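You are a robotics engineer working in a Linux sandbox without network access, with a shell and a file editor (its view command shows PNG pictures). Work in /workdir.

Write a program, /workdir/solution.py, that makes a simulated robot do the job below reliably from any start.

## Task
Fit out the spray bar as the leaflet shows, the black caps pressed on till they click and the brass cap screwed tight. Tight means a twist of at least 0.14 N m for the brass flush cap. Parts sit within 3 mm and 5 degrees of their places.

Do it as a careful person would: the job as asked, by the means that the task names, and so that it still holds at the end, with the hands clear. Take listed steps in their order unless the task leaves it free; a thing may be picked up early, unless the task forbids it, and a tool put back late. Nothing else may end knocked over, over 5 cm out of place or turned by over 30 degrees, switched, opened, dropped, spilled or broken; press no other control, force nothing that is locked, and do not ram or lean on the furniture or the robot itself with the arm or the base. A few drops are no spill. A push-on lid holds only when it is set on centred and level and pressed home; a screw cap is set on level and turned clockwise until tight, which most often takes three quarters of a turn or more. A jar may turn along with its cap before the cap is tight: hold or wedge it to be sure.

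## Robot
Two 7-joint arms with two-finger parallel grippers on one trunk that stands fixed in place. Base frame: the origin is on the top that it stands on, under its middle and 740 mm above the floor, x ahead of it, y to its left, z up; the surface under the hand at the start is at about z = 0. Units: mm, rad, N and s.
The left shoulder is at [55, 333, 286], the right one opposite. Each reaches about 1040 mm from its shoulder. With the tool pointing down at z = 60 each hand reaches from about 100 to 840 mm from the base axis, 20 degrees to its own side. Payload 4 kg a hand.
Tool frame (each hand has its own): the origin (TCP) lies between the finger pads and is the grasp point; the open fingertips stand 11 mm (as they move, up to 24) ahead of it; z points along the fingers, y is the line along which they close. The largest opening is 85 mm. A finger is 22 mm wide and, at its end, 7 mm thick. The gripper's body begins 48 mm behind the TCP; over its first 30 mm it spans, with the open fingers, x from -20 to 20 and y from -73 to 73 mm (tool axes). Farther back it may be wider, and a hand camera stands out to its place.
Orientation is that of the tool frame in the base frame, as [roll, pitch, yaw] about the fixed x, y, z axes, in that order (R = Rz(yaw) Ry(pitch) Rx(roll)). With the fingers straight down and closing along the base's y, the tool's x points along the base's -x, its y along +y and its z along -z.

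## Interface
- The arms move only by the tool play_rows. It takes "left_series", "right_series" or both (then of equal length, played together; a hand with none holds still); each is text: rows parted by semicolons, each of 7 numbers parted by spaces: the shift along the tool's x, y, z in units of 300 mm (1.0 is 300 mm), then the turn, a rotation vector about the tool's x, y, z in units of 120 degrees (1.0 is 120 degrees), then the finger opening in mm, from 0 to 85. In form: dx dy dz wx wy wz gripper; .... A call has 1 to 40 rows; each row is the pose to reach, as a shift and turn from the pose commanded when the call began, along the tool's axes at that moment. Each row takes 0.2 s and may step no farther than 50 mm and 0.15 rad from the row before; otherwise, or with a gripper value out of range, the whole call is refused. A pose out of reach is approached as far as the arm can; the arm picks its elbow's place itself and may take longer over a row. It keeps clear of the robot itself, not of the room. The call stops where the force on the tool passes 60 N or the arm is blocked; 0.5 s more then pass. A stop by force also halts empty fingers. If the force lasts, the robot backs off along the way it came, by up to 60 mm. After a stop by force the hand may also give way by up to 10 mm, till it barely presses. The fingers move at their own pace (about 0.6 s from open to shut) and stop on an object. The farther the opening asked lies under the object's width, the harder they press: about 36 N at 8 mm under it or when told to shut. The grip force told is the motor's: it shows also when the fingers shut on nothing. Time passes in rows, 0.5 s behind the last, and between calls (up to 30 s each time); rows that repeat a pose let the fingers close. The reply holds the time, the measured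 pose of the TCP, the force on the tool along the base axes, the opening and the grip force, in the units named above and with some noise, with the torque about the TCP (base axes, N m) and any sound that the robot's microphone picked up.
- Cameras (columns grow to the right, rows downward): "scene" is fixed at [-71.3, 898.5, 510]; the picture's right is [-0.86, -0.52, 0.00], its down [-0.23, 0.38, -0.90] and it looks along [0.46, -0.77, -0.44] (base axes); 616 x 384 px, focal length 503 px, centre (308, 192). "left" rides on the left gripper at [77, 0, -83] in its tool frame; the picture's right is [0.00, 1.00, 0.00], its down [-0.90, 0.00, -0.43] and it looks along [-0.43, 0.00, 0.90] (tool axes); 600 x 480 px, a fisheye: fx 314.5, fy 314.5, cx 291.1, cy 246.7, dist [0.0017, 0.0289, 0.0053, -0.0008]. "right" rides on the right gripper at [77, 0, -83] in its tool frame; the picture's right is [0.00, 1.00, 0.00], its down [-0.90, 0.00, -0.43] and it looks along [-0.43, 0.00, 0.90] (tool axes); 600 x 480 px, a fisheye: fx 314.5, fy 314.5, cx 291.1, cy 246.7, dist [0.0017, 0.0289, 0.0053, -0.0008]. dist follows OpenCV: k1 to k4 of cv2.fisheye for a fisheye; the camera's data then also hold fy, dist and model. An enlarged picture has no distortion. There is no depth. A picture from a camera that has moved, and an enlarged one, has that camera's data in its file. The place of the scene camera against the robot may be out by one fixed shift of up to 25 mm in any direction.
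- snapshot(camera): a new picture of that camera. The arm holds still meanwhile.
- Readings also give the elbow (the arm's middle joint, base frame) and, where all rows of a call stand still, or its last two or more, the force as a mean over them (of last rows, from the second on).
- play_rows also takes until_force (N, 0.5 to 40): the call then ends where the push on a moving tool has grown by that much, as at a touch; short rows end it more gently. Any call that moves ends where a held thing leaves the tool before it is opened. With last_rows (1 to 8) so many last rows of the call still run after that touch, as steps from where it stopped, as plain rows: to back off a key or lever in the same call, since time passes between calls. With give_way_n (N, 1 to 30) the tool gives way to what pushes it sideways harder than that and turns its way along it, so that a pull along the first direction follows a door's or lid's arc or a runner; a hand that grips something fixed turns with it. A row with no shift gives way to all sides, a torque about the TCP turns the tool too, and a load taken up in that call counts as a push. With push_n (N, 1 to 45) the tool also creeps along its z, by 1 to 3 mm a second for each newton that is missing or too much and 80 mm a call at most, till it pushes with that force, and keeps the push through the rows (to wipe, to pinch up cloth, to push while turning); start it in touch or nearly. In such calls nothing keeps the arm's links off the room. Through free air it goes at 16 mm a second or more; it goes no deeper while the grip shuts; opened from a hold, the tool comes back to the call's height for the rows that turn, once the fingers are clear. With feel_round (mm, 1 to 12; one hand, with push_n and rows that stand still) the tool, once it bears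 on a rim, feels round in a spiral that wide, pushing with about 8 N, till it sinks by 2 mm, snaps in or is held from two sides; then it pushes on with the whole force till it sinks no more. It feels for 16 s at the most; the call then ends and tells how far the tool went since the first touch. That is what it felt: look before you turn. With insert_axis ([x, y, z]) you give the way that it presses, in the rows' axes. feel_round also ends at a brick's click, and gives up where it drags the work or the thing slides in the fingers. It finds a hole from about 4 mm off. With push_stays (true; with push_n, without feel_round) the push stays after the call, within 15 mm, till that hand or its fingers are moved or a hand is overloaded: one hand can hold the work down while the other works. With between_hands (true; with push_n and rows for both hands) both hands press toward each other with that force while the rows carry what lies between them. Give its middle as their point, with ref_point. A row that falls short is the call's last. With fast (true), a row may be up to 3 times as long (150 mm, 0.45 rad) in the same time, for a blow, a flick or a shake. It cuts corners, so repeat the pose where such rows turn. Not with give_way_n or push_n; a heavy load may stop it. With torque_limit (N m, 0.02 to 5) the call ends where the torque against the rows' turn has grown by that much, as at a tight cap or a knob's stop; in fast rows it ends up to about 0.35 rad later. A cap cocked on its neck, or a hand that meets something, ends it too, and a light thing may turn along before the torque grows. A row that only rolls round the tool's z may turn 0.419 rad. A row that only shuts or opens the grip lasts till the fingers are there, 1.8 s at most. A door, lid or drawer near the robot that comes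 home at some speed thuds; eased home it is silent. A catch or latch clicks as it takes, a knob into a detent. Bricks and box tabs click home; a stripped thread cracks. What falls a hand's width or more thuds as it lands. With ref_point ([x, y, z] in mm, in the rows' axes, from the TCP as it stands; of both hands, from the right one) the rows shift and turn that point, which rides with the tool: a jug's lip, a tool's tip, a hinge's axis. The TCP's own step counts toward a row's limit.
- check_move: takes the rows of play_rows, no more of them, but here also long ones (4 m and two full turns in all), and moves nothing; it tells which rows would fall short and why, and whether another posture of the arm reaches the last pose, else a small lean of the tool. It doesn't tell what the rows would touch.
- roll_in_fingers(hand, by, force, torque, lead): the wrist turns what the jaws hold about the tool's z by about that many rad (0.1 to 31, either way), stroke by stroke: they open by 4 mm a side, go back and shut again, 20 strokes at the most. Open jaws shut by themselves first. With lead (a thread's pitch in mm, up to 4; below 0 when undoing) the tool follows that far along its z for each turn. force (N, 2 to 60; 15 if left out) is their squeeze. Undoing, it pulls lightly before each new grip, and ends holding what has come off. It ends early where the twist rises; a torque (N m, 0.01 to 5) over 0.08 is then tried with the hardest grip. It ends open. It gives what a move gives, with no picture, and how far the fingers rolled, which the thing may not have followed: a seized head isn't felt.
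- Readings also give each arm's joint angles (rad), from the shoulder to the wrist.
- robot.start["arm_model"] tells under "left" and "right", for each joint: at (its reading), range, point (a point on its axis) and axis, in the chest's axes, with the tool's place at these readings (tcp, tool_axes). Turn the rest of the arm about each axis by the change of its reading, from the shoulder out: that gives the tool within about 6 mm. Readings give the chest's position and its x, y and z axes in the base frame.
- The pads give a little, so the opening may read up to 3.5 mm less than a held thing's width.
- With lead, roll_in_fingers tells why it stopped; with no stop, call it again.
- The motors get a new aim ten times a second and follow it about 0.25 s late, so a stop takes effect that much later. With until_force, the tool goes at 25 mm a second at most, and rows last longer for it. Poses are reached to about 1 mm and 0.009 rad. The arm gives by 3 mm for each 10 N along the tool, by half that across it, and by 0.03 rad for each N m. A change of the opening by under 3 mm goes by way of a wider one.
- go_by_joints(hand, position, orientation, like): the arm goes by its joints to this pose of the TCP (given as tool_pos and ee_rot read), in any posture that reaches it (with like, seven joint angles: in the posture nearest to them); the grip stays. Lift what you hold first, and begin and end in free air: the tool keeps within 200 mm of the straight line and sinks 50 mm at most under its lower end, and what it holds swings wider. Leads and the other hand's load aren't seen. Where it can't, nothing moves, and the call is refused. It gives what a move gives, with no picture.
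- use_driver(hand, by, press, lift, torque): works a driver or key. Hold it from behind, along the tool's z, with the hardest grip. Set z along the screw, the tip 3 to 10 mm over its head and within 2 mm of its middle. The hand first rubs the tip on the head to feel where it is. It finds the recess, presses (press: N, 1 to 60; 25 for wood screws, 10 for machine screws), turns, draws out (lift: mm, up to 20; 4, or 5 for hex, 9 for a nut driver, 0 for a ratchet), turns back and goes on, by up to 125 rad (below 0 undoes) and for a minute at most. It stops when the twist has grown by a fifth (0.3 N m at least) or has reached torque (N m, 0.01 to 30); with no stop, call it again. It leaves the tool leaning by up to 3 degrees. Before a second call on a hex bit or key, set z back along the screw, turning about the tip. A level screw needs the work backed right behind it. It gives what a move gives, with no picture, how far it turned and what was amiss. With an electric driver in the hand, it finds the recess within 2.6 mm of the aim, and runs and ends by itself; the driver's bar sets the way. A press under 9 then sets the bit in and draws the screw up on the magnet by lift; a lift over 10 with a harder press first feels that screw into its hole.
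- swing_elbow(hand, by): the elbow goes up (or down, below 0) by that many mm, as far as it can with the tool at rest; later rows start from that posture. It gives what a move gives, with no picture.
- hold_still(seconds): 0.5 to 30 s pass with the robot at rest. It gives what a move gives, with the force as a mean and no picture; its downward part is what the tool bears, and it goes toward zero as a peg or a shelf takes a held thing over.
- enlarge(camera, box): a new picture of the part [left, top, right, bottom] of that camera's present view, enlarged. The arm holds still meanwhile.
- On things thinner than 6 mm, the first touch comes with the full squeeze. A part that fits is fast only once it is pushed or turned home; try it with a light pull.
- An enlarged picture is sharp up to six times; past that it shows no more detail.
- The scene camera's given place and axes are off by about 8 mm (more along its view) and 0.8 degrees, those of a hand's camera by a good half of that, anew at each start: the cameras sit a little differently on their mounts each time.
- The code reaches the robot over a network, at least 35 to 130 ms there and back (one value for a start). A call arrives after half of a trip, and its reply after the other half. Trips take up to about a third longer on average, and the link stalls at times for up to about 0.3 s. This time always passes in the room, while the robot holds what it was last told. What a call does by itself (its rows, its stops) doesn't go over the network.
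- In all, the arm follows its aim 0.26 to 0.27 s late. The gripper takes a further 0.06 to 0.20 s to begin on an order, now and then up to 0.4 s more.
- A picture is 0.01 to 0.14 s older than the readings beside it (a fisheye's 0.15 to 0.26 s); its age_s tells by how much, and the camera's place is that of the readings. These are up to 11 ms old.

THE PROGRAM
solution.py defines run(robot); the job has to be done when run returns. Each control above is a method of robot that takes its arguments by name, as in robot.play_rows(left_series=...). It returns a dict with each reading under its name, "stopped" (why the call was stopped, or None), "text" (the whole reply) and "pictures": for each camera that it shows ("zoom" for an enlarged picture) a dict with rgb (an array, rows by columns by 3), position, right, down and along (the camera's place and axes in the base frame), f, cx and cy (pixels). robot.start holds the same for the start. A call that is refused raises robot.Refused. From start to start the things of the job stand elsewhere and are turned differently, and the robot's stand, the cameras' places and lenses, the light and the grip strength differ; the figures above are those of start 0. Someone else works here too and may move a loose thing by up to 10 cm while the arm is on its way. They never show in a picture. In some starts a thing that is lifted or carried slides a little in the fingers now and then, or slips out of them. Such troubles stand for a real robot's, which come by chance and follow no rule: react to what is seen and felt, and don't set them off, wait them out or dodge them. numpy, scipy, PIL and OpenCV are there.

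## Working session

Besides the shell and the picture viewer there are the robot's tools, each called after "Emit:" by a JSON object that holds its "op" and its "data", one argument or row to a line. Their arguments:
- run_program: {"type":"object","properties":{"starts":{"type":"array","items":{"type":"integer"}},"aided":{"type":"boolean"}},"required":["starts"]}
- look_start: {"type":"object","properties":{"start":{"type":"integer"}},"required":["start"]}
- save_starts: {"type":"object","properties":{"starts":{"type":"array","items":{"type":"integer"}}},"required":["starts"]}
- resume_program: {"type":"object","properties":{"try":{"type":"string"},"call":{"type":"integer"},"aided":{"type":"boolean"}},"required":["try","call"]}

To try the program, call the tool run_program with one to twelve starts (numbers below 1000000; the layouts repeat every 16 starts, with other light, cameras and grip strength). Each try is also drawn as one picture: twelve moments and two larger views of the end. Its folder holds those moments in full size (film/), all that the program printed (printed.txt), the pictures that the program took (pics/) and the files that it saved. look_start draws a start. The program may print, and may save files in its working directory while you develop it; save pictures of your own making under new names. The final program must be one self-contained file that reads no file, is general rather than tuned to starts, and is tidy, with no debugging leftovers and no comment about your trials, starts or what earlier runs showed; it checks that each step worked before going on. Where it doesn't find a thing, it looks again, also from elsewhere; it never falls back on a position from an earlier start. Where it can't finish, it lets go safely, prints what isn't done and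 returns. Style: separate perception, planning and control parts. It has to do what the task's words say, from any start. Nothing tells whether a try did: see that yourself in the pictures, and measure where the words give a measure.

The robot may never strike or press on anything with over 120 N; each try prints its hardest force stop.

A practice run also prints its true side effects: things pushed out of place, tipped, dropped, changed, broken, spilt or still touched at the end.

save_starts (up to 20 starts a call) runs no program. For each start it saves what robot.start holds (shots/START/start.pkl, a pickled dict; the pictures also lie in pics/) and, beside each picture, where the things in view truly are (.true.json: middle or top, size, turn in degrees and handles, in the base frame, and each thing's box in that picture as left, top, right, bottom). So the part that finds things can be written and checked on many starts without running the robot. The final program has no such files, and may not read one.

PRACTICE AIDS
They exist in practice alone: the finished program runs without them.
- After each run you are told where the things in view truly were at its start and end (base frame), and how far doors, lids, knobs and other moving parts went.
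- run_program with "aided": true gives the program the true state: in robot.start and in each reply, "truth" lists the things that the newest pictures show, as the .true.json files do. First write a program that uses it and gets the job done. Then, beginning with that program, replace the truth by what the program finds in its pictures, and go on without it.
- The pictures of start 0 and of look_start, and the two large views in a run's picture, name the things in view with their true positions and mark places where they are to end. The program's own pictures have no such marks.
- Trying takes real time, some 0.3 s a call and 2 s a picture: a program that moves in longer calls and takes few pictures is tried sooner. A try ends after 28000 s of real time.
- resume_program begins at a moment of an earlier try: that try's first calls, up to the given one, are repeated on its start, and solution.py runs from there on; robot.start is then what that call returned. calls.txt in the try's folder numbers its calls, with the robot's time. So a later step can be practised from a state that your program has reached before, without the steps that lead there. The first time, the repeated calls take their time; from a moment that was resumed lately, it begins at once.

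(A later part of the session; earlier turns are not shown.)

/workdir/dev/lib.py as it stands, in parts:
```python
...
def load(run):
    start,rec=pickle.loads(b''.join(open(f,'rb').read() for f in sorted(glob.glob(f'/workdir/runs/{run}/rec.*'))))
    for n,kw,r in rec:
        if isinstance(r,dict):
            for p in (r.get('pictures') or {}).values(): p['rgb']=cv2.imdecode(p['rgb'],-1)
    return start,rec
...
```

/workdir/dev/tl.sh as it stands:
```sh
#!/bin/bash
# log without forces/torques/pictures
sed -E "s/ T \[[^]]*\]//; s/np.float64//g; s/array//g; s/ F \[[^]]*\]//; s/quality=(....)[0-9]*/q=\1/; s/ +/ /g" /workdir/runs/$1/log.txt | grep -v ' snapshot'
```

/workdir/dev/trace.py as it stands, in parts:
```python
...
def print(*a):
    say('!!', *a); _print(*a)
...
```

```bash
cd /workdir && python3 - <<'E'
import json
for i in (6,11):
    T={}
    for c in ('scene','left','right'):
        for t in json.load(open(f'/workdir/shots/{i}/pics/000_{c}.true.json'))['things']: T[(t['name'],tuple(t['centre']))]=t
    print(i,sorted(set(t['name'] for t in T.values())))
    for t in T.values():
        if not any(k in t['name'] for k in ('tip','cap','strainer')): print(i,{k:v for k,v in t.items() if k!='box'})
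E
dev/tl.sh 016_start7 | sed -n '383,396p' | cut -c1-330; grep survey runs/016_start7/log.txt | cut -c1-900; echo; dev/tl.sh 016_start10 | grep -B14 -A6 '!! Trying' | cut -c1-330;  echo; dev/tl.sh 016_start11 | grep -B12 -A3 '!! Trying' | cut -c1-330
```

```text
6 ['blue nozzle tip', 'brass flush cap', 'nozzle strainer', 'quick cap', 'red nozzle tip', 'yellow nozzle tip']
11 ['blue nozzle tip', 'brass flush cap', 'nozzle strainer', 'quick cap', 'red nozzle tip', 'yellow nozzle tip']
319 t=392.0 play r 10 {'until_force': 9} [264.8 70.6 86.3] [-89.7 -9.8 -0. ] w 30.2 27.7 q [ 0.9 0.8 -0.5 1.6 0.4 1. 0.1] 
320 t=393.4 play r 4 {'until_force': 22} [264.8 71.1 85. ] [-89.7 -9.9 -0. ] w 30.2 27.8 q [ 0.9 0.8 -0.5 1.6 0.4 1. 0.1] {'heard': 'snap'}
 LETGO right black cap 4 foot-port [-0.1 1.3 53.8] yaw -90 lean -10
321 t=395.0 play r 1 [264.8 71.1 84.9] [-89.7 -9.9 -0. ] w 39.1 0.0 q [ 0.9 0.8 -0.5 1.6 0.4 1. 0.1] 
322 t=395.9 play r 2 [264.9 68.8 128.1] [-89.7 -9.8 -0. ] w 39.1 0.1 q [ 0.8 0.7 -0.5 1.6 0.4 1.1 0.1] 
323 enlarge {'camera': 'right', 'box': [229, 195, 352, 318]}
 fit_on_port Fit(part=black cap[265.9 61.5 53.9][-0.04 -0. 1. ], q=0.71) 0.0s
> examine (black cap[ 277.7 -104.8 0. ][0. 0. 1.], 'right')
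325 t=398.2 play r 7 [ 275.7 -174.7 149.6] [-89.8 0.1 0.1] w 50.1 0.1 q [ 0.1 0.2 -0.6 2.3 0.2 0.7 0.8] 
327 enlarge {'camera': 'right', 'box': [240, 59, 354, 173]}
 locate Fit(part=black cap[271.6 -93.5 15. ][ 0.72 -0.7 -0. ], q=0.49) 0.1s
< plan ('right', Grasp(hand='right', pose=[ 294.8 -116.1 31.1][-44. 60. 0.], held=black cap[ 2.2 0. 36. ][-0.5 0. -0.87], width=30, opening=44), Placing(pose=[265.7 229.5 87.6][450. -30. 0.], port=0)) 1.9s
329 t=404.5 play r 12 [ 293.9 -114.7 69.3] [-44.5 60.2 -0. ] w 43.8 0.0 q [-0.6 1.3 -1. 1.9 0.2 0.9 1.9] 
330 enlarge {'camera': 'right', 'box': [230, 280, 347, 397]}
< survey ([[-104.0, 776.0], [692.0, 778.0], [-100.0, -516.0], [696.0, -514.0]], [('black cap', 190, 170), ('black cap', 279, -105), ('black cap', 298, 111), ('black cap', 313, 326), ('black cap', 362, 162), ('blue tip', 133, 180), ('blue tip', 253, -307), ('brass cap', 571, -152), ('red tip', 56, -78), ('red tip', 318, -396), ('strainer', 95, 227), ('strainer', 187, 257), ('strainer', 260, 421), ('strainer', 366, 365), ('strainer', 453, 618), ('yellow tip', 369, 91)]) 6.2s
< survey ([[-103.0, 775.0], [693.0, 777.0], [-99.0, -521.0], [697.0, -519.0]], [('black cap', 192, -79), ('brass cap', 571, -152)]) 6.6s

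352 t=447.4 play l 1 [214.7 60.8 82. ] [90.2 0.5 -0.5] w 38.7 0.1 q [ 0.9 0.4 -0.1 2.3 0.1 0.5 0.4] 
353 t=448.4 play l 2 [214.4 62. 124.8] [90.2 0.3 -0.3] w 38.7 0.0 q [ 0.9 0.3 -0.2 2.2 0.1 0.6 0.4] 
354 enlarge {'camera': 'left', 'box': [217, 201, 349, 333]}
 fit_on_port Fit(part=black cap[214.7 61.5 53. ][ 0.01 -0.01 1. ], q=0.63) 0.0s
> examine (black cap[343.4 236.2 0. ][0. 0. 1.], 'left')
356 t=450.9 play l 8 [345.9 304.2 150. ] [90.1 -0.1 -0.1] w 49.6 0.0 q [ 0.1 0.2 -0. 2.2 0. 0.7 1.5] 
358 enlarge {'camera': 'left', 'box': [232, 54, 350, 172]}
 locate Fit(part=black cap[338.6 221.1 15. ][ 0.33 0.94 -0. ], q=0.46) 0.2s
359 check left hand would fall short: row 33, 34 (row 33: the arm would meet the robot's body; short by 15.0 mm and 0.087 rad; another posture of the arm reaches the last pose)
360 check left hand would fall short: row 33, 34 (row 33: the arm would meet the robot's body; short by 15.0 mm and 0.087 rad; another posture of the arm reaches the last pose)
< plan ('left', Grasp(hand='left', pose=[347. 245. 28.9][70. 30. 0.], held=black cap[15.1 0. 24.7][-0.87 0. -0.5 ], width=30, opening=44), Placing(pose=[217.5 259. 80.7][615. -60. 0.], port=0)) 0.1s
362 t=456.6 play l 18 [344.8 246.5 66.6] [70.7 29.8 0.1] w 43.5 0.0 q [-0.5 0.7 -0.4 2.2 -0.4 0.6 2.4] 
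363 enlarge {'camera': 'left', 'box': [214, 237, 343, 366]}
 locate Fit(part=black cap[344. 234.8 -9.1][-0.1 -0.01 1. ], q=0.74) 0.2s
!! Trying again: no way to take a black cap
364 t=459.4 play l 1 [344.9 246.7 66.5] [70.7 29.8 0.1] w 49.7 0.1 q [-0.5 0.7 -0.4 2.2 -0.4 0.6 2.4] 
365 t=460.7 play l 4 [346.5 247.5 148.3] [70.7 29.7 0.1] w 49.7 0.0 q [-0.5 0.4 -0.4 2.1 -0.4 0.9 2.3] 
366 t=462.1 play l 4 [345.2 247.5 230.4] [70.7 29.7 0. ] w 49.7 0.0 q [-0.6 0.3 -0.5 2. -0.4 1.2 2.2] 
> examine (black cap[226.6 400.2 0. ][0. 0. 1.], 'left')
369 t=464.7 play l 7 [252.5 463.8 151.2] [70.7 0.4 -0. ] w 49.7 0.1 q [-0.8 0.1 -0.2 2.4 0. 0.7 2.5] 
371 enlarge {'camera': 'left', 'box': [229, 53, 347, 171]}

271 t=357.0 play l 2 [269.8 159.4 133.9] [-109.1 -55.8 1.2] w 28.1 0.1 q [ 0. 0.7 0.4 2.4 -1. 1.2 0. ] 
272 enlarge {'camera': 'left', 'box': [207, 122, 360, 275]}
 fit_on_port Fit(part=red tip[265.1 144. 66.1][ 0.01 -0.02 1. ], q=0.77) 0.1s
> examine (blue tip[ 241.1 -445. 0. ][0. 0. 1.], 'right')
274 t=362.8 play l 24 [370.6 445.6 378.8] [90.1 -0.1 -0. ] w 28.1 0.0 q [-0. 0. 0.4 1.6 -0. 1.5 1.9] 
276 t=365.2 play r 8 [ 241.8 -515.9 152.5] [-90. 0.2 0.1] w 50.2 0.1 q [-0.2 0.2 0.7 2.3 -0.2 0.7 2.6] 
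278 enlarge {'camera': 'right', 'box': [223, 55, 334, 166]}
 locate Fit(part=blue tip[ 238.9 -444.6 0. ][-0. -0. 1.], q=0.98) 0.1s
< plan ('right', Grasp(hand='right', pose=[ 242. -446.4 36.5][150. -10. 0.], held=blue tip[ 2.9 0. 36.5][-0.17 0. -0.98], width=12.7, opening=26.7), Placing(pose=[264.7 95.7 103.5][450. -10. 0.], port=1)) 0.3s
280 t=370.8 play r 18 [ 241.3 -446.2 71.8] [150. -10. 0.4] w 27.1 0.1 q [ 0.2 0.6 1. 2.4 -0.7 0.7 0.9] 
281 enlarge {'camera': 'right', 'box': [216, 177, 341, 302]}
 locate Fit(part=blue tip[ 214.8 -447.5 0. ][ 0. -0. 1.], q=0.0) 0.2s
!! Trying again: the blue tip is not under the hand
282 t=372.2 play r 1 [ 241.3 -446.2 71.9] [150. -10. 0.3] w 33.3 0.1 q [ 0.2 0.6 1. 2.4 -0.7 0.7 0.9] 
283 t=373.6 play r 4 [ 241.3 -445.5 150.5] [150. -9.9 0.3] w 33.3 0.1 q [ 0.5 0.4 1.3 2.3 -0.4 0.9 0.6] 
284 t=375.0 play r 4 [ 241.5 -446.9 230.5] [150.1 -9.9 0.3] w 33.3 0.0 q [ 1. 0.2 1.8 2.2 -0.1 1.2 0.4] 
--
306 t=414.6 play r 13 {'until_force': 4} [ 487.2 -439.3 27.3] [-120.1 -29.9 -0.5] w 19.2 21.7 q [ 0.4 1. 0.6 1.7 -0.1 0.9 1.1] 
 LETGO right blue tip 5 foot-port [ 222.4 -354.3 11.4] yaw -120 lean -30
307 t=416.1 play r 1 [ 487.3 -439.3 27.5] [-120.1 -29.9 -0.5] w 31.4 0.0 q [ 0.4 1. 0.6 1.7 -0.1 0.9 1.1] 
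308 t=417.3 play r 3 [ 487. -437.9 88.5] [-120.1 -29.8 -0.4] w 31.4 0.1 q [ 0.5 0.9 0.7 1.6 -0. 1. 1.2] 
> examine (blue tip[ 486.9 -439.1 11.4][-0.49 -0.83 -0.26], 'right')
310 t=419.3 play r 6 [ 446.4 -509.9 148.9] [-119.9 -0.4 0.2] w 50.5 0.2 q [-0.1 0.5 0.5 1.8 -0.3 0.9 1.8] 
312 enlarge {'camera': 'right', 'box': [226, 57, 338, 170]}
 locate Fit(part=blue tip[ 486.3 -440.9 11.9][-0.5 -0.83 -0.26], q=0.99) 0.2s
< plan ('right', Grasp(hand='right', pose=[ 475.2 -459.2 26.1][-121. 50. 0.], held=blue tip[ 2.8 0. 25.6][-0.82 0. -0.58], width=19.5, opening=33.5), Placing(pose=[245.4 99.2 84.1][360. -55. 0.], port=1)) 0.1s
314 t=423.2 play r 8 [ 476.2 -459.1 60.7] [-121.4 50.3 0. ] w 33.3 0.0 q [-0.8 0.9 0. 1.9 -1. 1. 2.7] 
315 enlarge {'camera': 'right', 'box': [221, 267, 340, 386]}
 locate Fit(part=blue tip[ 486.2 -441. 7.1][-0.5 -0.83 -0.26], q=0.89) 0.2s
!! Trying again: no way to take a blue tip
316 t=426.8 play r 1 [ 476.1 -459.2 60.5] [-121.5 50.2 -0.1] w 39.0 0.1 q [-0.8 0.9 0. 1.9 -1. 1. 2.7] 
317 t=428.2 play r 4 [ 474.9 -459.3 152. ] [-121.5 50.1 -0. ] w 39.0 0.0 q [-0.8 0.7 0. 1.9 -0.9 1.2 2.5] 
318 t=429.8 play r 4 [ 474.8 -458.3 230.2] [-121.5 50.2 -0. ] w 39.0 0.0 q [-0.8 0.5 0. 1.8 -0.9 1.3 2.4] 
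```

```bash
cd /workdir && sed -n 1,470p src/2_perception.py
```

```text
# ======================================================================================
# Perception: cameras, colours, the bar, the things around it and the parts
# ======================================================================================

def ramp(values, zero, one):
    return np.clip((values - zero) / (one - zero), 0, 1).astype(np.float32)


# How much a pixel looks like a thing, from log red/green (a), log green/blue (b) and log
# brightness (l), each taken against the table's.
LOOKS = {
    "strainer": lambda a, b, l: ramp(a, -0.2, -0.5) * ramp(b, -0.3, -0.1),
    "red tip": lambda a, b, l: ramp(a, 0.25, 0.7),
    "blue tip": lambda a, b, l: ramp(0.55 * a + 0.84 * b, -0.45, -0.75),
    "yellow tip": lambda a, b, l: ramp(b, 0.25, 0.7) * ramp(a, -0.3, -0.1),
    "brass cap": lambda a, b, l: ramp(b, 0.15, 0.45) * ramp(a, -0.3, -0.1),
    "black cap": lambda a, b, l: ramp(np.hypot(a, b), 0.75, 0.55)
    * np.maximum(ramp(l, -0.15, -0.45) * ramp(b, -0.04, -0.16), 0.5 * ramp(l, -0.55, -0.95)),
    "white": lambda a, b, l: ramp(b, -0.08, -0.18) * ramp(l, -0.6, -0.3) * ramp(a, -0.4, -0.25),
    "table": lambda a, b, l: ramp(np.hypot(a, b), 0.2, 0.1) * ramp(l, -1.0, -0.7),
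}
YELLOW_BEYOND_BRASS = 0.83


def log_colours(rgb):
    r, g, b = cv2.split(np.log(cv2.GaussianBlur(rgb.astype(np.float32), (0, 0), 0.8) + 4))
    return np.dstack([r - g, g - b, g])


def sample(image, pixels, outside=0.0):
    """The image's values at pixels of shape (..., 2)."""
    flat = np.asarray(pixels, np.float32).reshape(-1, 2)
    grid = np.vstack([flat, np.zeros((-len(flat) % 512 or 512, 2), np.float32)]).reshape(-1, 512, 2)
    values = cv2.remap(image, grid, None, cv2.INTER_LINEAR, borderValue=(outside,) * 4)
    return values.reshape(-1, *image.shape[2:])[:len(flat)].reshape(*np.shape(pixels)[:-1], *image.shape[2:])


class Camera:
    """What is learnt about a hand camera: how it sits on its mount and how it sees the table."""

    def __init__(self, picture):
        self.lens = {key: picture[key] for key in ("f", "fy", "cx", "cy", "dist", "model") if key in picture}
        self.size = np.array(picture["rgb"].shape[1::-1])
        self.mount = np.zeros(6)
        self.table_tints = []

    def learn_table(self, rgb):
        """Takes the commonest colour of a wide picture from above for the table's."""
        colours = log_colours(rgb)[:len(rgb) // 2:3, ::3].reshape(-1, 3)
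        colours = colours[colours[:, 2] > np.percentile(colours[:, 2], 30)]
        tint = np.array([np.median(colours[:, 0]), np.percentile(colours[:, 1], 70)])
        for _ in range(4):
            tint = np.median(colours[np.linalg.norm(colours[:, :2] - tint, axis=1) < 0.1, :2], axis=0)
        self.table_tints.append(tint)

    def sight(self, position, rotation):
        """The geometry of the wide picture that it would take from this pose of the tool."""
        right, down, along = (rotation @ CAMERA_AXES).T
        return Sight(dict(self.lens, position=position + rotation @ CAMERA_PLACE,
                          right=right, down=down, along=along), self.mount)


class Sight:
    """The geometry of one picture, corrected for how the camera sits on its mount."""

    def __init__(self, picture, mount):
        u, _, vt = np.linalg.svd(np.column_stack([picture[k] for k in ("right", "down", "along")]))
        self.given_axes, self.given_place = u @ vt, np.array(picture["position"], float)
        self.focal = np.array([picture["f"], picture.get("fy", picture["f"])])
        self.centre = np.array([picture["cx"], picture["cy"]]) - 0.5
        self.dist = np.array(picture["dist"]) if picture.get("model") == "fisheye" else None
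        self.tool_rotation = self.given_axes @ CAMERA_AXES.T
        self.tool_position = self.given_place - self.tool_rotation @ CAMERA_PLACE
        self.remount(mount)

    def remount(self, mount):
        self.place = self.given_place + self.given_axes @ mount[:3]
        self.axes = self.given_axes @ turn(mount[3:])

    def _bend(self, angle):
        return 1 + sum(k * angle ** (2 * i + 2) for i, k in enumerate(self.dist))

    def project(self, points):
        q = (points - self.place) @ self.axes
        if self.dist is None:
            return self.centre + self.focal * q[..., :2] / np.maximum(q[..., 2:], 1.0)
        r = np.linalg.norm(q[..., :2], axis=-1, keepdims=True) + 1e-9
        angle = np.minimum(np.arctan2(r, q[..., 2:]), 1.6)
        return self.centre + self.focal * q[..., :2] * angle * self._bend(angle) / r

    def rays(self, pixels):
        q = (pixels - self.centre) / self.focal
        if self.dist is None:
            return unit(np.concatenate([q, np.ones_like(q[..., :1])], -1)) @ self.axes.T
        angle = bent = np.linalg.norm(q, axis=-1, keepdims=True) + 1e-12
        for _ in range(10):
            angle = bent / self._bend(angle)
        return np.concatenate([q * np.sin(angle) / bent, np.cos(angle)], -1) @ self.axes.T

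    def on_plane(self, pixels, z):
        rays = self.rays(pixels)
        return self.place + rays * (z - self.place[2]) / np.minimum(rays[..., 2:], -1e-3)

    def scale(self, point):
        """Pixels per mm at the point."""
        return self.focal[0] / np.linalg.norm(point - self.place)

    def in_tool(self, points):
        return (points - self.tool_position) @ self.tool_rotation


class View(Sight):
    """A picture from a hand camera, with its hand's opening and the other hand's blocks."""

    def __init__(self, picture, camera, opening, other_hand=()):
        super().__init__(picture, camera.mount)
        self.rgb, self.camera, self.opening, self.other_hand = picture["rgb"], camera, opening, list(other_hand)
        self.size = np.array(self.rgb.shape[1::-1])
        self.tone = np.log(cv2.GaussianBlur(self.rgb.astype(np.float32), (0, 0), 0.7) + 14)
        colours = log_colours(self.rgb)
        tint = np.median(camera.table_tints, axis=0)
        on_table = np.linalg.norm(colours[..., :2] - tint, axis=2) < 0.1
        brightness = np.percentile(colours[on_table, 2] if on_table.mean() > 0.1 else colours[..., 2], 70)
        self.colours = colours - np.r_[tint, brightness].astype(np.float32)
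        self._looks = {}

    @cached_property
    def fingers(self):
        return self.hand_cover().astype(np.float32)

    def looks(self, kind):
        if kind not in self._looks:
            self._looks[kind] = LOOKS[kind](*cv2.split(self.colours))
        return self._looks[kind]

    def within(self, pixels, margin=0):
        return np.all((pixels >= margin) & (pixels <= self.size - 1 - margin), axis=-1)

    def cover(self, bodies, grow=0):
        """The pixels that convex bodies, given by their corners, take up."""
        mask = np.zeros(self.rgb.shape[:2], np.uint8)
        for body in bodies:
            if self.dist is None:
                parts = [body]
            else:
                # Straight edges bend in a fisheye, so the body is drawn as many small cells.
                parts = [body] if np.ptp(body, axis=0).max() < 70 else split_body(body)
            for points in parts:
                if ((points - self.place) @ self.axes[:, 2]).max() > 0:
                    pixels = np.clip(self.project(points), -3000, 3000)
                    cv2.fillConvexPoly(mask, cv2.convexHull(pixels.round().astype(np.int32)), 1)
        return cv2.dilate(mask, disc(grow)) > 0

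    def hand_cover(self, grow=0):
        blocks = finger_blocks(self.opening) + [PALM]
        return self.cover([b @ self.tool_rotation.T + self.tool_position for b in blocks], grow)

    def open_pixels(self, bodies=(), grow=3):
        """The pixels that show neither the hands, nor the lens's dark corners, nor these bodies."""
        rows, columns = np.indices(self.rgb.shape[:2])
        lit = np.hypot(columns - self.centre[0], rows - self.centre[1]) < 1.1 * self.focal[0]
        return lit & ~self.hand_cover(12) & ~self.cover(self.other_hand + list(bodies), grow)


def disc(radius):
    size = 2 * int(round(radius)) + 1
    return cv2.getStructuringElement(cv2.MORPH_ELLIPSE, (size, size))


def split_body(vertices, pieces=6):
    """Small triangles that make up the surface of a convex body."""
    steps = [(i, j) for i in range(pieces) for j in range(pieces - i)]
    cells = np.array([[(i, j), (i + 1, j), (i, j + 1)] for i, j in steps]
                     + [[(i + 1, j + 1), (i + 1, j), (i, j + 1)] for i, j in steps if i + j < pieces - 1]) / pieces
    return [a + cell @ [b - a, c - a] for a, b, c in vertices[ConvexHull(vertices).simplices] for cell in cells]


# ---- The bar, the racks and the leaflet, found in plan views ----

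class Plan:
    """A grid over the table on to which pictures are laid."""

    CELL = 4.0
    XS, YS = np.arange(-160, 900, CELL), np.arange(-800, 800, CELL)

    @classmethod
    def lay(cls, view, image, z):
        x, y = np.meshgrid(cls.XS, cls.YS, indexing="ij")
        return sample(image.astype(np.float32), view.project(np.dstack([x, y, np.full(x.shape, z)])))

    @classmethod
    def standing_out(cls, views, z, look=None):
        """-1 where any view shows the table in a cell; else up to +1 where one shows the look, or anything."""
        thing, table = 0, 0
        for view in views:
            seen = view.open_pixels()
            thing = np.maximum(thing, cls.lay(view, seen * (view.looks(look) if look else 1), z))
            table = np.maximum(table, cls.lay(view, seen * view.looks("table"), z))
        return thing * (1 - table) - table

    @classmethod
    def read(cls, plan, points):
        return sample(plan, (points[..., 1::-1] - [cls.YS[0], cls.XS[0]]) / cls.CELL)

    @classmethod
    def best_match(cls, plan, patches, bearings):
        """The pose (x, y, bearing) at which a pattern fits the plan best, and its score up to 1.

        The pattern is made of rectangles (x0, x1, y0, y1, weight) in the thing's own axes.
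        """
        points, weights = [], []
        for x0, x1, y0, y1, weight in patches:
            grid = corners(*(np.linspace(a, b, int(abs(b - a) / 3) + 2) for a, b in ((x0, x1), (y0, y1))), (0,))
            points.append(grid)
            weights.append(np.full(len(grid), weight / len(grid)))
        points, weights = np.vstack(points), np.concatenate(weights)
        weights /= np.abs(weights).sum()
        half = int(np.linalg.norm(points, axis=1).max() / cls.CELL) + 1
        best, start = -np.inf, None
        for bearing in bearings:
            kernel = np.zeros((2 * half + 1, 2 * half + 1), np.float32)
            cells = np.round(points @ about_z(bearing).T / cls.CELL).astype(int) + half
            np.add.at(kernel, (cells[:, 0], cells[:, 1]), weights)
            _, score, _, (j, i) = cv2.minMaxLoc(cv2.filter2D(plan, -1, kernel, borderType=cv2.BORDER_CONSTANT))
            if score > best:
                best, start = score, np.array([cls.XS[i], cls.YS[j], bearing])

        def score_at(pose):
            return cls.read(plan, points @ about_z(pose[2]).T + pose * [1, 1, 0]) @ weights

        for step in (2.0, 1.0, 1.0, 0.5):
            start = max((start + d * step * [1, 1, 0.008] for d in corners(*[(-1, 0, 1)] * 3)), key=score_at)
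        return start, score_at(start)


HALF_TURN = np.radians(np.arange(0, 180, 3))


def find_bar(views):
    """The bar from its row of six brass ports, or None. Its two ends are not told apart yet."""
    patches = []
    for x in (np.arange(6) - 2.5) * Bar.PITCH:
        patches += [(x - 9, x + 9, -9, 9, 1.0), (x - 9, x + 9, 22, 26, -0.25), (x - 9, x + 9, -26, -22, -0.25)]
    patches += [(x - 4, x + 4, -9, 9, -0.5) for x in (np.arange(5) - 2) * Bar.PITCH]
    found = []
    for view in views:
        brass = cv2.morphologyEx(view.looks("brass cap"), cv2.MORPH_CLOSE, disc(5))
        plan = Plan.lay(view, (2 * brass - 1) * view.open_pixels(), 56)
        found.append(Plan.best_match(plan, patches, HALF_TURN))
    (x, y, bearing), score = max(found, key=lambda f: f[1])
    if score < 0.6:
        return None

    # The brass inlet can pass for a port, so the feet decide where the row begins.
    plan = Plan.standing_out(views, 4)
    toes = corners(np.r_[-90:-69:4, 70:91:4], np.r_[-36:-25:5, 26:37:5], (0,))
    bars = [Bar(*(level(bearing)[:2] * shift * Bar.PITCH + [x, y]), bearing) for shift in (0, -1, 1)]
    return max(bars, key=lambda bar: Plan.read(plan, bar.place(toes)).mean())


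def find_leaflet(views):
    """The pose of the leaflet's front edge, or None."""
    half = LEAFLET_WIDTH / 2
    patches = [(-half + 2, half - 2, 2, 14, 1.5), (-half + 20, half - 20, 14, 110, 1.0), (-half, half, -14, -2, -1.5)]
    for side in (-1, 1):
        patches += [(side * (half + x0), side * (half + x1), y0, y1, weight) for x0, x1, y0, y1, weight in
                    ((-14, -2, 2, 20, 0.6), (2, 14, 0, 20, -0.6), (40, 80, 5, 40, -0.4))]
    pose, score = Plan.best_match(Plan.standing_out(views, 2), patches, np.radians(np.arange(-180, 1, 2)))
    return pose if score > 0.58 else None


def find_far_edge(views, leaflet):
    """The pose of the table's edge behind the leaflet; that of the leaflet's back if it is not seen."""
    plan = Plan.standing_out(views, 0)
    strip = corners(np.r_[-900:-220:6, 226:901:6], (3, 7, 12), (0,))

    def contrast(pose):
        beyond, before = (Plan.read(plan, strip * [1, side, 0] @ about_z(pose[2]).T + pose * [1, 1, 0]) for side in (1, -1))
        return np.mean(np.clip(beyond, 0, 1) * np.clip(-before, 0, 1) - np.clip(-beyond, 0, 1))

    def behind(depth, skew):
        return leaflet + depth * level(leaflet[2] + np.pi / 2) + [0, 0, skew]

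    best = max((behind(depth, skew) for depth in range(180, 330, 3) for skew in np.arange(-0.2, 0.2, 0.008)), key=contrast)
    return best if contrast(best) > 0.04 else behind(LEAFLET_DEPTH, 0)


def find_table(views, far_edge):
    """The table top as a solid: the rectangle of its colour that lies before the far edge."""
    plan = Plan.standing_out(views, 0)
    along, depth = np.arange(-1400, 1401, Plan.CELL), np.arange(0, -1000, -Plan.CELL)
    place = lambda points: points @ about_z(far_edge[2]).T + far_edge * [1, 1, 0]
    cells = Plan.read(plan, place(corners(along, depth, (0,)))).reshape(len(along), len(depth))

    def first_gap(lines):
        """How many of the lines pass before one that shows hardly any table."""
        table, other = (lines < -0.5).sum(1), (lines > 0.5).sum(1)
        return np.argmax(np.r_[(other > 15) & (table < 0.1 * other), True][30:]) + 29

    middle = len(along) // 2
    ends = along[middle - first_gap(cells[middle::-1, :150])], along[middle + first_gap(cells[middle:, :150])]
    near = depth[first_gap(cells[(along > ends[0]) & (along < ends[1])].T)]
    return Solid(place(corners(ends, (near, 0), (-100, 200))))


def find_racks(views, others):
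    """The poses of the white racks, apart from the other solids."""
    x, y, height = RACK_LENGTH / 2, RACK_WIDTH / 2, np.mean(RACK_HEIGHTS)
    patches = [(-x + 2, x - 2, -y + 2, y - 2, 2.0), (-x, x, y + 2, y + 10, -1.0), (-x, x, -y - 10, -y - 2, -1.0),
               (x + 2, x + 10, -y, y, -0.3), (-x - 10, -x - 2, -y, y, -0.3)]
    plan = Plan.standing_out(views, height, "white")
    cells = corners(Plan.XS, Plan.YS, (height - 1,))
    racks, taken = [], list(others)
    for _ in range(3):
        for solid in taken:
            plan[solid.distance(cells).reshape(plan.shape) < 3] = 0
        pose, score = Plan.best_match(plan, patches, HALF_TURN)
        if score < 0.55:
            break
        racks.append(pose)
        taken = [rack_solid(*pose)]
    return racks


def has_moved(view, surface, hidden_by):
    """Whether the table shows at points that lay on a white thing."""
    pixels = view.project(surface)
    seen = sample(view.open_pixels(hidden_by).astype(np.float32), pixels) > 0.99
    seen &= unit(surface - view.place)[:, 2] < -0.55
    return seen.sum() >= 8 and sample(view.looks("table"), pixels[seen]).mean() > 0.3


# ---- Calibrating a hand camera on the bar's ports ----

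def port_scores(view, centre, shifts):
    """How well the rims of a port at the centre, shifted in the picture, lie on edges."""
    grey = view.tone[..., :2].mean(2)
    slope = np.dstack([cv2.Sobel(grey, -1, 1, 0), cv2.Sobel(grey, -1, 0, 1)])
    total = 0
    for rim in Bar.PORT_RIMS:
        pixels = view.project(lathe([rim], 48) + centre)
        across = unit((np.roll(pixels, 1, 0) - np.roll(pixels, -1, 0))[:, ::-1] * [1, -1])
        total = total + np.sqrt(np.abs((sample(slope, pixels + shifts[:, None]) * across).sum(2))).mean(1)
    return total


def shift_grid(reach, step):
    steps = np.arange(-reach, reach + 1e-6, step)
    return corners(steps, steps, (0,))[:, :2]


def ports_in_view(view, bar, ports):
    outlines = {k: view.project(lathe([(11, 0)], 12) + bar.port(k)) for k in ports}
    return [k for k, pixels in outlines.items()
            if view.within(pixels, 4).all() and sample(view.fingers, pixels).max() == 0]


def measure_ports(view, bar, ports, reach):
    """{port: (pixel of its middle, strength of its rims)} for the ports in view."""
    ports = ports_in_view(view, bar, ports)
    if not ports:
        return {}
    scale = view.scale(bar.port(ports[len(ports) // 2]))
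    shifts = shift_grid(reach * scale, 0.4 * scale)
    scores = {k: port_scores(view, bar.port(k), shifts) for k in ports}
    side = int(round(np.sqrt(len(shifts))))
    together = sum(cv2.dilate(s.reshape(side, side), disc(reach)).ravel() for s in scores.values())
    near = np.linalg.norm(shifts - shifts[together.argmax()], axis=1) < max(0.7 * reach, 2.5) * scale
    found = {}
    for k in ports:
        fine = shifts[near][scores[k][near].argmax()] + shift_grid(0.4 * scale, 0.05 * scale)
        strengths = port_scores(view, bar.port(k), fine)
        found[k] = (view.project(bar.port(k)) + fine[strengths.argmax()], strengths.max())
    return found


def port_likeness(view, bar, port):
    """How dark a port's bore is and how plain its rims are; the flush port has neither."""
    middle = sample(view.tone[..., 1], view.project(lathe([(1, -3), (3, -3)], 12) + bar.port(port)))
    ring = sample(view.tone[..., 1], view.project(lathe([(8.7, 0)], 24) + bar.port(port)))
    scale = view.scale(bar.port(port))
    return np.median(ring) - np.median(middle) + port_scores(view, bar.port(port), shift_grid(scale, scale / 4)).max()


def orient_bar(views, bar):
    """The bar with its inlet and its flush port told apart in calibrated views, or None if they don't show it."""
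    first, last = ([port_likeness(view, bar, port) for view in views if ports_in_view(view, bar, [port])] for port in (0, 5))
    if not first or not last or abs(np.mean(first) - np.mean(last)) < 0.7:
        return None
    return Bar(*bar.origin[:2], bar.bearing + np.pi * (np.mean(last) > np.mean(first)))


def calibrate(views, bar, ports):
    """The camera's mount, the bar as this arm finds it, and the usual misfit in mm."""
    spread = np.array([4, 4, 10, 0.01, 0.01, 0.01])
    guess = np.r_[np.zeros(6), bar.origin[:2], bar.bearing]

    def misfits(x, marks):
        for view in views:
            view.remount(x[:6])
        centres = [Bar(*x[6:]).port(k) for k in range(6)]
        errors = [(v.project(centres[k]) - pixel) / v.scale(centres[k]) for v, k, pixel in marks]
        return np.r_[np.ravel(errors), 0.2 * x[:6] / spread]

    misfit = np.inf
    for reach, tolerance in ((16, 1.5), (8, 0.8), (4, 0.4), (1.6, 0.25)):
        misfits(guess, [])
        marks = [(view, k, pixel) for view in views
                 for k, (pixel, _) in measure_ports(view, Bar(*guess[6:]), ports, reach).items()]
        if len({id(mark[0]) for mark in marks}) < 3:
            return np.zeros(6), bar, np.inf
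        fit = least_squares(misfits, guess, args=(marks,), loss="soft_l1", f_scale=tolerance, x_scale="jac")
        guess, misfit = fit.x, np.percentile(np.abs(fit.fun[:-6]), 80)
    return guess[:6], Bar(*guess[6:]), misfit


# ---- Spotting parts in wide pictures ----

def blobs(mask):
    count, labels, stats, centres = cv2.connectedComponentsWithStats(mask.astype(np.uint8))
    return [(labels == i, centres[i], stats[i, cv2.CC_STAT_AREA]) for i in range(1, count)
            if stats[i, cv2.CC_STAT_AREA] >= 12]


def spot_parts(view, usable):
    """Parts among the pixels usable for their kind, each taken to stand upright on the table."""
    found = []

    def note(kind, pixel, height):
        spot = view.on_plane(pixel, height)
        if unit(spot - view.place)[2] < -0.45:
            found.append(Part(kind, spot * [1, 1, 0]))

    for kind in ("strainer", "red tip", "blue tip", "brass cap"):
        whole = cv2.morphologyEx(view.looks(kind), cv2.MORPH_CLOSE, disc(1)) > 0.5
        for blob, pixel, area in blobs(whole & usable[kind]):
            area = area / view.scale(view.on_plane(pixel, 15)) ** 2
            if not 90 < area < 1400:
                continue
            if kind == "brass cap" and np.percentile(view.colours[blob, 1], 75) > YELLOW_BEYOND_BRASS:
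                note("yellow tip", pixel, 12)
            else:
                note(kind, pixel, 23 if kind == "strainer" else 12)

    # A black cap is the core of a dark patch that, with its hole filled, is as thick as a cap and no larger.
    dark = (view.looks("black cap") > 0.6) & usable["black cap"]
    dark = binary_fill_holes(cv2.morphologyEx(dark.astype(np.uint8), cv2.MORPH_CLOSE, disc(2)))
    dark &= ~((view.looks("blue tip") > 0.9) & (view.colours[..., 2] > -1.6))
    depth = cv2.distanceTransform(dark.astype(np.uint8), cv2.DIST_L2, 5)
    rows, columns = np.nonzero(depth > 2)
    reach = np.linalg.norm(view.on_plane(np.c_[columns, rows].astype(float), 13) - view.place, axis=1)
    thickness = np.zeros(depth.shape, np.float32)
    thickness[rows, columns] = depth[rows, columns] * reach / view.focal[0]
    for blob, _, area in blobs(cv2.dilate((thickness > 8.5).astype(np.uint8), disc(2))):
        core = np.argwhere(blob & (thickness > 0.85 * thickness[blob].max()))[:, ::-1].mean(0)
        if thickness[blob].max() < 23 and area / view.scale(view.on_plane(core, 13)) ** 2 < 1500:
            note("black cap", core, 13)
    return found


def has_table_around(view, part, usable):
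    pixels = view.project(lathe([(34, 0), (44, 0)], 16) + part.foot)
    seen = sample(usable.astype(np.float32), pixels) > 0.99
    return seen.sum() < 8 or sample(view.looks("table"), pixels[seen]).mean() > 0.5


# ---- Fitting a part's shape to close pictures ----
```

```bash
cd /workdir && sed -n 470,870p src/2_perception.py
```

```text
Fit = namedtuple("Fit", "part quality")
Edges = namedtuple("Edges", "local pixels across on_outline")
PLAIN_FIT = 0.5


def part_edges(view, part, count):
    """Points on a part's outline and rims that the view can see, with their normals."""
    shape = part.shape
    hulls = []
    for piece in shape.pieces:
        pixels = view.project(part.place(piece))
        order = cv2.convexHull(pixels.astype(np.float32), returnPoints=False)[:, 0]
        sides = np.roll(pixels[order], -1, 0) - pixels[order]
        hulls.append((piece[order], pixels[order], np.linalg.norm(sides, axis=1), unit(sides[:, ::-1] * [1, -1])))
    spacing = max(hull[2].sum() for hull in hulls) / count
    local, across, on_outline = [], [], []
    for index, (points, _, lengths, normals) in enumerate(hulls):
        ends = np.r_[0, np.cumsum(lengths)]
        along = np.arange(spacing / 2, ends[-1], spacing)
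        k = np.searchsorted(ends, along) - 1
        share = ((along - ends[k]) / lengths[k])[:, None]
        marks = points[k] * (1 - share) + np.roll(points, -1, 0)[k] * share
        pixels = view.project(part.place(marks))
        free = np.ones(len(marks), bool)
        for _, vertices, _, outward in hulls[:index] + hulls[index + 1:]:
            free &= (pixels @ outward.T - (vertices * outward).sum(1)).max(1) > 0
        local.append(marks[free])
        across.append(normals[k][free])
        on_outline.append(np.full(free.sum(), index >= len(hulls) - len(shape.coloured)))

    eye = (view.place - part.foot) @ frame_along(part.axis)
    for radius, height in shape.rims:
        marks = lathe([(radius, height)], max(12, int(0.6 * count * radius / shape.radius)))
        pixels = view.project(part.place(marks))
        path = marks[:, None] + unit(eye - marks)[:, None] * np.arange(0.8, 36, 0.8)[:, None]
        inner = np.min([(pixels @ outward.T - (vertices * outward).sum(1)).max(1)
                        for _, vertices, _, outward in hulls], axis=0) < -0.7 * view.scale(part.middle)
        free = inner & ~shape.contains(path).any(1)
        local.append(marks[free])
        across.append(unit((np.roll(pixels, 1, 0) - np.roll(pixels, -1, 0))[:, ::-1] * [1, -1])[free])
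        on_outline.append(np.zeros(free.sum(), bool))

    local, across, on_outline = np.vstack(local), np.vstack(across), np.concatenate(on_outline)
    points = part.place(local)
    pixels = view.project(points)
    between_pads = np.abs(view.in_tool(points)[:, 1]) < view.opening / 2 - 1
    near_tool = np.linalg.norm(view.in_tool(part.middle)[:2]) < 40 and view.in_tool(part.middle)[2] < 45
    seen = view.within(pixels, 4) & ((sample(view.fingers, pixels) == 0) | (between_pads & near_tool))
    return Edges(local[seen], pixels[seen], across[seen], on_outline[seen])


def seek_edges(view, kind, edges, reach):
    """For each edge point, how many pixels out along its normal the picture's edge lies, and its strength."""
    pad = 4
    steps = np.arange(-np.ceil(2 * reach) - pad, np.ceil(2 * reach) + pad + 1) / 2
    line = edges.pixels[:, None] + steps[:, None] * edges.across[:, None]
    line = np.clip(line, 0, view.size - 1)
    tone, looks = sample(view.tone, line), sample(view.looks(kind), line)
    contrast = np.linalg.norm(tone[:, pad + 2:-pad + 2] - tone[:, pad - 2:-pad - 2], axis=2)
    fading = np.clip(looks[:, :-2 * pad] - looks[:, 2 * pad:], 0, 1) * edges.on_outline[:, None]
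    steps = steps[pad:-pad]
    score = np.sqrt(contrast) * (0.4 + fading) * (1 - 0.25 * (steps / steps[-1]) ** 2)
    row, best = np.arange(len(score)), score[:, 1:-1].argmax(1) + 1
    before, peak, after = (score[row, best + i] for i in (-1, 0, 1))
    fraction = np.clip(0.5 * (before - after) / np.minimum(before - 2 * peak + after, -1e-6), -1, 1)
    strength = ramp(contrast[row, best], 0.03, 0.15) * (peak >= np.maximum(before, after))
    return steps[best] + fraction / 2, strength


def nudged(part, change):
    """The part shifted by change[:3] and tilted about its middle by change[3:]."""
    axis = unit(frame_along(part.axis) @ np.r_[change[3:], 1])
    return Part(part.kind, part.middle + change[:3] - axis * part.shape.length / 2, axis)


def refine(views, part, prior, reaches=(2.5, 1.6, 1.0, 0.7, 0.6)):
    """Draws a part's edges on to those of the pictures. prior(part) gives what is known
    beforehand, as deviations in units of their spread."""
    for reach in reaches:
        marks = []
        for view in views:
            edges, scale = part_edges(view, part, 70), view.scale(part.middle)
            if len(edges.local):
                offsets, strength = seek_edges(view, part.kind, edges, max(reach * scale, 1.5))
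                noise = np.hypot(0.5, 2.0 / scale) * max(1, reach)
                marks.append((view, edges, edges.pixels + offsets[:, None] * edges.across, strength, scale, noise))
        if not marks:
            return part
        start, basis = part, frame_along(part.axis)

        def misfits(change):
            moved = nudged(start, change)
            spin = np.cross(start.axis, moved.axis)
            axes = turn(spin) @ basis
            return [((v.project(e.local @ axes.T + moved.foot) - target) * e.across).sum(1) / scale
                    for v, e, target, _, scale, _ in marks], prior(moved)

        change = np.zeros(5)
        flat = lambda pair: np.concatenate(pair[0] + [pair[1]])
        base = misfits(change)
        slopes = np.column_stack([(flat(misfits(d)) - flat(base)) / d.sum() for d in np.diag([0.1] * 3 + [0.005] * 2)])
        noise = np.concatenate([np.full(len(m[3]), m[5]) for m in marks])
        strength = np.concatenate([m[3] for m in marks])
        for _ in range(4):
            errors = (flat(base) + slopes @ change)[:len(noise)]
            weights = np.r_[np.sqrt(strength / (1 + (errors / (0.4 * noise)) ** 2)) / noise, np.ones(len(base[1]))]
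            change = -np.linalg.lstsq(slopes * weights[:, None], flat(base) * weights, rcond=None)[0]
        part = nudged(start, change)
    return part


def fit_quality(view, part):
    """From 0 to 1: how well the part's edges and its colour agree with the picture."""
    edges, scale = part_edges(view, part, 70), view.scale(part.middle)
    if len(edges.local) < 20:
        return 0.0
    offsets, strength = seek_edges(view, part.kind, edges, max(1.0 * scale, 2.5))
    on_edge = np.mean(strength * ramp(np.abs(offsets), max(0.7 * scale, 1.6), max(0.3 * scale, 0.8)))
    body = view.cover([part.place(piece) for piece in part.shape.coloured]) & (view.fingers == 0)
    coloured = view.looks(part.kind)[body].mean() if body.any() else 0.0
    return float(on_edge * ramp(coloured, 0.15, 0.6))


def slide_on_to_colour(view, part, reach):
    """The pixel shift that lays the part best on its colour, and how well it lies there."""
    scale = view.scale(part.middle)
    half = 2 * int(part.shape.length + reach)
    grid = np.dstack(np.meshgrid(*[np.arange(-half, half + 1)] * 2))
    centre = view.project(part.middle)
    picture = sample((view.looks(part.kind) - 0.5) * (view.fingers == 0), centre + grid * scale / 2)
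    size = 4 * int(part.shape.length) + 1
    body = np.zeros((size, size), np.uint8)
    for piece in part.shape.coloured:
        pixels = (view.project(part.place(piece)) - centre) * 2 / scale + size // 2
        cv2.fillConvexPoly(body, cv2.convexHull(pixels.round().astype(np.int32)), 1)
    pattern = (1.6 * body - 0.6 * cv2.dilate(body, disc(5))).astype(np.float32)
    scores = cv2.matchTemplate(picture.astype(np.float32), pattern, cv2.TM_CCORR)
    _, best, _, at = cv2.minMaxLoc(scores)
    return (np.array(at) - (len(scores) - 1) / 2) * scale / 2, 2 * best / np.abs(pattern).sum()


def resting_prior(start, height_spread, tilt_spread):
    """A part keeps the height and the slope of the resting pose that it started from."""
    def prior(part):
        if abs(start.axis[2]) > 0.9:
            tilt = (part.axis - start.axis)[:2]
        else:
            tilt = (part.axis - start.axis)[2:] / 3
        return np.r_[(part.middle - start.middle) / [30, 30, height_spread], tilt / tilt_spread]
    return prior


def fit_resting_part(view, kind, spot, floor=0.0, reach=14):
    """The best fits, best first, of a part that rests near the spot at about the floor's height."""
    starts = []
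    for part in resting_poses(kind, spot, np.arange(16) * np.pi / 8):
        part = part.moved(np.eye(3), UP * floor)
        shift, score = slide_on_to_colour(view, part, reach)
        moved = view.on_plane(view.project(part.middle) + shift, part.middle[2]) - part.middle
        starts.append((score, part.moved(np.eye(3), moved)))
    best = max(score for score, _ in starts)
    chosen = starts[:2] + sorted(starts[2:], key=lambda s: -s[0])[:6]
    fits = []
    for score, start in chosen:
        if score > best - 0.25:
            part = refine([view], start, resting_prior(start, 3.0, 0.01))
            fits.append(Fit(part, fit_quality(view, part)))
    return sorted(fits, key=lambda fit: -fit.quality)


def fit_held_part(view, expected):
    """The fit of a part between the pads, which may have slid or swung from where it is expected."""
    tool = view.tool_rotation

    def prior(part):
        shift, tilt = (part.middle - expected.middle) @ tool, (part.axis - expected.axis) @ tool
        return np.r_[shift[[0, 2]] / 2.5, view.in_tool(part.middle)[1] / 0.5, tilt[1] / 0.01, tilt[[0, 2]] / 0.1]

    starts = []
    for swing in np.radians([0, -8, 8, -17, 17, -28, 28, -40, 40]):
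        axis = turn(tool[:, 1] * swing) @ expected.axis
        part = Part(expected.kind, expected.middle - axis * expected.shape.length / 2, axis)
        shift, score = slide_on_to_colour(view, part, 10)
        ray = view.rays(view.project(part.middle) + shift)
        across = ray * ((part.middle - view.place) @ ray) + view.place - part.middle
        starts.append((score, part.moved(np.eye(3), tool[:, [0, 2]] @ (across @ tool)[[0, 2]])))
    fits = []
    for start in [expected] + [part for _, part in sorted(starts, key=lambda s: -s[0])[:3]]:
        part = refine([view], start, prior, (1.5, 1.2, 1.0, 0.7, 0.6, 0.5))
        fits.append(Fit(part, fit_quality(view, part)))
    best = max(fits, key=lambda fit: fit.quality)
    return fits[0] if fits[0].quality > best.quality - 0.03 else best


def two_view_fit(views, part, floors):
    """The part as all the views place it; it is set on a floor if it plainly rests there."""
    def loose(other):
        return np.r_[(other.middle - part.middle) / 10, (other.axis - part.axis) / 0.15]

    free = refine(views, part, loose) if len(views) > 1 else part
    if min(fit_quality(view, free) for view in views) < PLAIN_FIT - 0.15:
        free = part
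    rests = [rest.moved(np.eye(3), UP * floor) for floor in floors
             for rest in resting_poses(part.kind, free.middle, [bearing_of(free.axis)])
             if rest.axis @ free.axis > np.cos(0.12)]
    rest = min(rests, key=lambda rest: abs(rest.middle[2] - free.middle[2]), default=None)
    if rest is None or abs(free.middle[2] - rest.middle[2]) > (3.5 if len(views) > 1 else 7):
        return free
    on_ray = views[-1].on_plane(views[-1].project(free.middle), rest.middle[2])
    rest = rest.moved(np.eye(3), on_ray - rest.middle)
    return refine(views[-1:], rest, resting_prior(rest, 0.03, 0.001), (2.0, 1.0, 0.6))


def locate(views, kinds, spot, floors):
    """The fit of the part near the spot: found in the last view, made exact with all of them."""
    fits = [fit for kind in kinds for floor in floors for fit in fit_resting_part(views[-1], kind, spot, floor)]
    best = max(fits, key=lambda fit: fit.quality)
    return Fit(two_view_fit(views, best.part, floors), best.quality)


def sight_held_part(view, expected):
    """The part between the pads as it appears, and the ray to it; None if it can't be made out."""
    fit = fit_held_part(view, expected)
    if fit.quality < PLAIN_FIT - 0.1:
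        return None, None
    axis = expected.axis if fit.part.axis @ expected.axis > np.cos(0.06) else fit.part.axis
    return Part(expected.kind, fit.part.middle - axis * expected.shape.length / 2, axis), unit(fit.part.middle - view.place)


def gauge_held_part(view, expected):
    """A part that has been gripped but not lifted, so that its height is known, and by how much
    the picture overstates its distance."""
    part, ray = sight_held_part(view, expected)
    if part is None:
        return expected, 0.0
    excess = float(np.clip((part.middle - expected.middle)[2] / ray[2], -3.5, 3.5))
    return part.moved(np.eye(3), -excess * ray), excess


def follow_held_part(view, expected, excess):
    """Where the part between the pads now is, or None if it can't be made out.

    The picture tells its distance poorly, so that is kept unless the part has plainly slid.
    """
    part, ray = sight_held_part(view, expected)
    if part is None:
        return None
    shift = part.middle - expected.middle
    along = shift @ ray
    has_slid = np.linalg.norm(shift - along * ray) > 0.7 or abs(along - excess) > 2.5
    return part.moved(np.eye(3), -(excess if has_slid else along) * ray)


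def fit_on_port(view, expected):
    """The fit of a part that should stand on a port: its place is known better than its height."""
    def prior(part):
        return np.r_[(part.foot - expected.foot) / [0.15, 0.15, 4.0], part.axis[:2] / 0.02]

    parts = [refine([view], expected.moved(np.eye(3), UP * lift), prior) for lift in (0, 4, 9)]
    return max((Fit(part, fit_quality(view, part)) for part in parts), key=lambda fit: fit.quality)


def is_seated(fit, highest):
    """Whether the part shows on its port, upright and low enough. Black on grey makes the faintest edges."""
    plain = fit.quality > PLAIN_FIT - 0.15 * (fit.part.shape is QUICK_CAP)
    return plain and fit.part.foot[2] < highest + 2.2 and fit.part.axis[2] > np.cos(0.08)


# ---- What is known about the table ----

def lookalikes(kind):
    """The kinds that a wide picture may mistake for each other."""
    golden = ("yellow tip", "brass cap")
    return golden if kind in golden else (kind,)


def apart(a, b):
    return np.linalg.norm((a.middle - b.middle)[:2])


class Scene:
    """The bar, the things around it, the loose parts and the parts that have been fitted.

    `bars` holds the bar as each hand finds it; the two differ a little.
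    """

    def __init__(self):
        self.bar, self.leaflet, self.table = None, None, None
        self.bars = {}
        self.wall, self.racks = [], []
        self.loose = {}
        self.false_alarms = []
        self.fitted = [[] for _ in range(6)]

    def furniture(self):
        solids = [rack_solid(*pose) for pose in self.racks] + ROBOT_SOLIDS
        if self.leaflet is not None:
            solids.append(leaflet_solid(*self.leaflet))
        return solids

    def solids(self, but_part=None, but_port=None):
        solids = self.furniture() + self.wall + [part.solid for part in self.loose if part is not but_part]
        if self.bar is not None:
            solids += [self.bar.body, self.bar.inlet] + self.bar.feet
            for k in range(6):
                if k != but_port:
                    solids += [self.bar.ports[k]] + [part.solid for part in self.fitted[k]]
        return solids

    def floors(self, part):
        """The heights of the surfaces on which a part that was seen about there may rest."""
        tops = [(rack_solid(*pose), z) for pose in self.racks for z in RACK_HEIGHTS]
        tops += [(solid, solid.high[2]) for solid in [self.bar.body] + self.bar.feet]
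        tops += [(solid, z) for solid in self.bar.ports for z in (SEATS[part.shape].rest, SEATS[part.shape].entry)]
        return [0.0] + [z for solid, z in tops if solid.distance(np.array([[*part.middle[:2], solid.low[2] + 3]]))[0] < 3]

    def port_under(self, part):
        """The port on which the part has been set, or None."""
        seated = part.axis[2] > np.cos(0.08) and part.foot[2] < SEATS[part.shape].rest + 3
        return next((k for k in range(6) if seated and np.linalg.norm((self.bar.port(k) - part.foot)[:2]) < 4), None)

    def find_tall_things(self, views):
        leaflet = find_leaflet(views)
        if leaflet is not None:
            far_edge = find_far_edge(views, leaflet)
            self.leaflet, self.wall, self.table = leaflet, [wall_solid(*far_edge)], find_table(views, far_edge)

    def survey(self, views):
        """Finds the leaflet, the wall, the racks and the parts anew."""
        for view in views:
            view.remount(view.camera.mount)
        self.find_tall_things(views)
        self.racks = []
        self.racks = find_racks(views, self.furniture() + [self.bar.body])
        self.false_alarms = []
        for view in views:
            self.update_parts(view)

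    def furniture_has_moved(self, view):
        hidden_by = [solid.vertices for solid in ROBOT_SOLIDS]
        spine = corners(np.linspace(-108, 108, 12), (-4, 4), (min(RACK_HEIGHTS),))
        surfaces = [spine @ about_z(a).T + [x, y, 0] for x, y, a in self.racks]
        if self.leaflet is not None:
            x, y, a = self.leaflet
            surfaces.append(corners(np.linspace(-195, 195, 14), (12,), (20,)) @ about_z(a).T + [x, y, 0])
        return any(has_moved(view, surface, hidden_by) for surface in surfaces)

    def usable_pixels(self, view):
        """For each kind, the pixels in which nothing known could be mistaken for it."""
        hiding = ROBOT_SOLIDS + [part.solid for stack in self.fitted for part in stack]
        if self.leaflet is not None:
            hiding = hiding + [leaflet_solid(*self.leaflet)]
        usable = dict.fromkeys(SHAPES, view.open_pixels([solid.vertices for solid in hiding], 4))
        brass = view.cover([solid.vertices for solid in self.bar.ports + [self.bar.inlet]], 3)
        dark = view.cover([solid.vertices for solid in self.bar.feet + [self.bar.tube]], 1)
        for kind, mask in (("brass cap", brass), ("yellow tip", brass), ("black cap", dark)):
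            usable[kind] = usable[kind] & ~mask
        return usable

    def is_plausible(self, part):
        on_table = self.table is None or self.table.distance(part.middle[None])[0] < -40
        return on_table and not any(apart(part, alarm) < 15 and alarm.kind == part.kind for alarm in self.false_alarms)

    def update_parts(self, view):
        """Merges what a wide picture shows into the loose parts, each kept with its likely error."""
        def error(part):
            ray = part.middle - view.place
            return 0.01 * np.linalg.norm(ray) / unit(ray)[2] ** 2

        usable = self.usable_pixels(view)
        blocked = view.cover([self.bar.body.vertices] + [rack_solid(*pose).vertices for pose in self.racks])
        spotted = [part for part in spot_parts(view, usable)
                   if self.is_plausible(part) and has_table_around(view, part, usable["black cap"] & ~blocked)]
        for known, known_error in list(self.loose.items()):
            twins = [part for part in spotted if part.kind in lookalikes(known.kind)
                     and apart(part, known) < 14 + error(known) + known_error]
            if twins:
                twin = min(twins, key=lambda part: apart(part, known))
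                spotted.remove(twin)
                if error(twin) < 1.2 * known_error or apart(twin, known) > 4 + 2 * error(twin):
                    self.replace(known, twin, error(twin))
            elif error(known) < 8:
                pixels = view.project(known.solid.vertices)
                if sample((usable[known.kind] & ~blocked).astype(np.float32), pixels).min() > 0.99:
                    del self.loose[known]
        self.loose.update({part: error(part) for part in spotted})

    def replace(self, old, new, error):
        self.loose.pop(old, None)
        self.loose[new] = error

    def dismiss(self, part):
        self.loose.pop(part, None)
        self.false_alarms.append(part)
```

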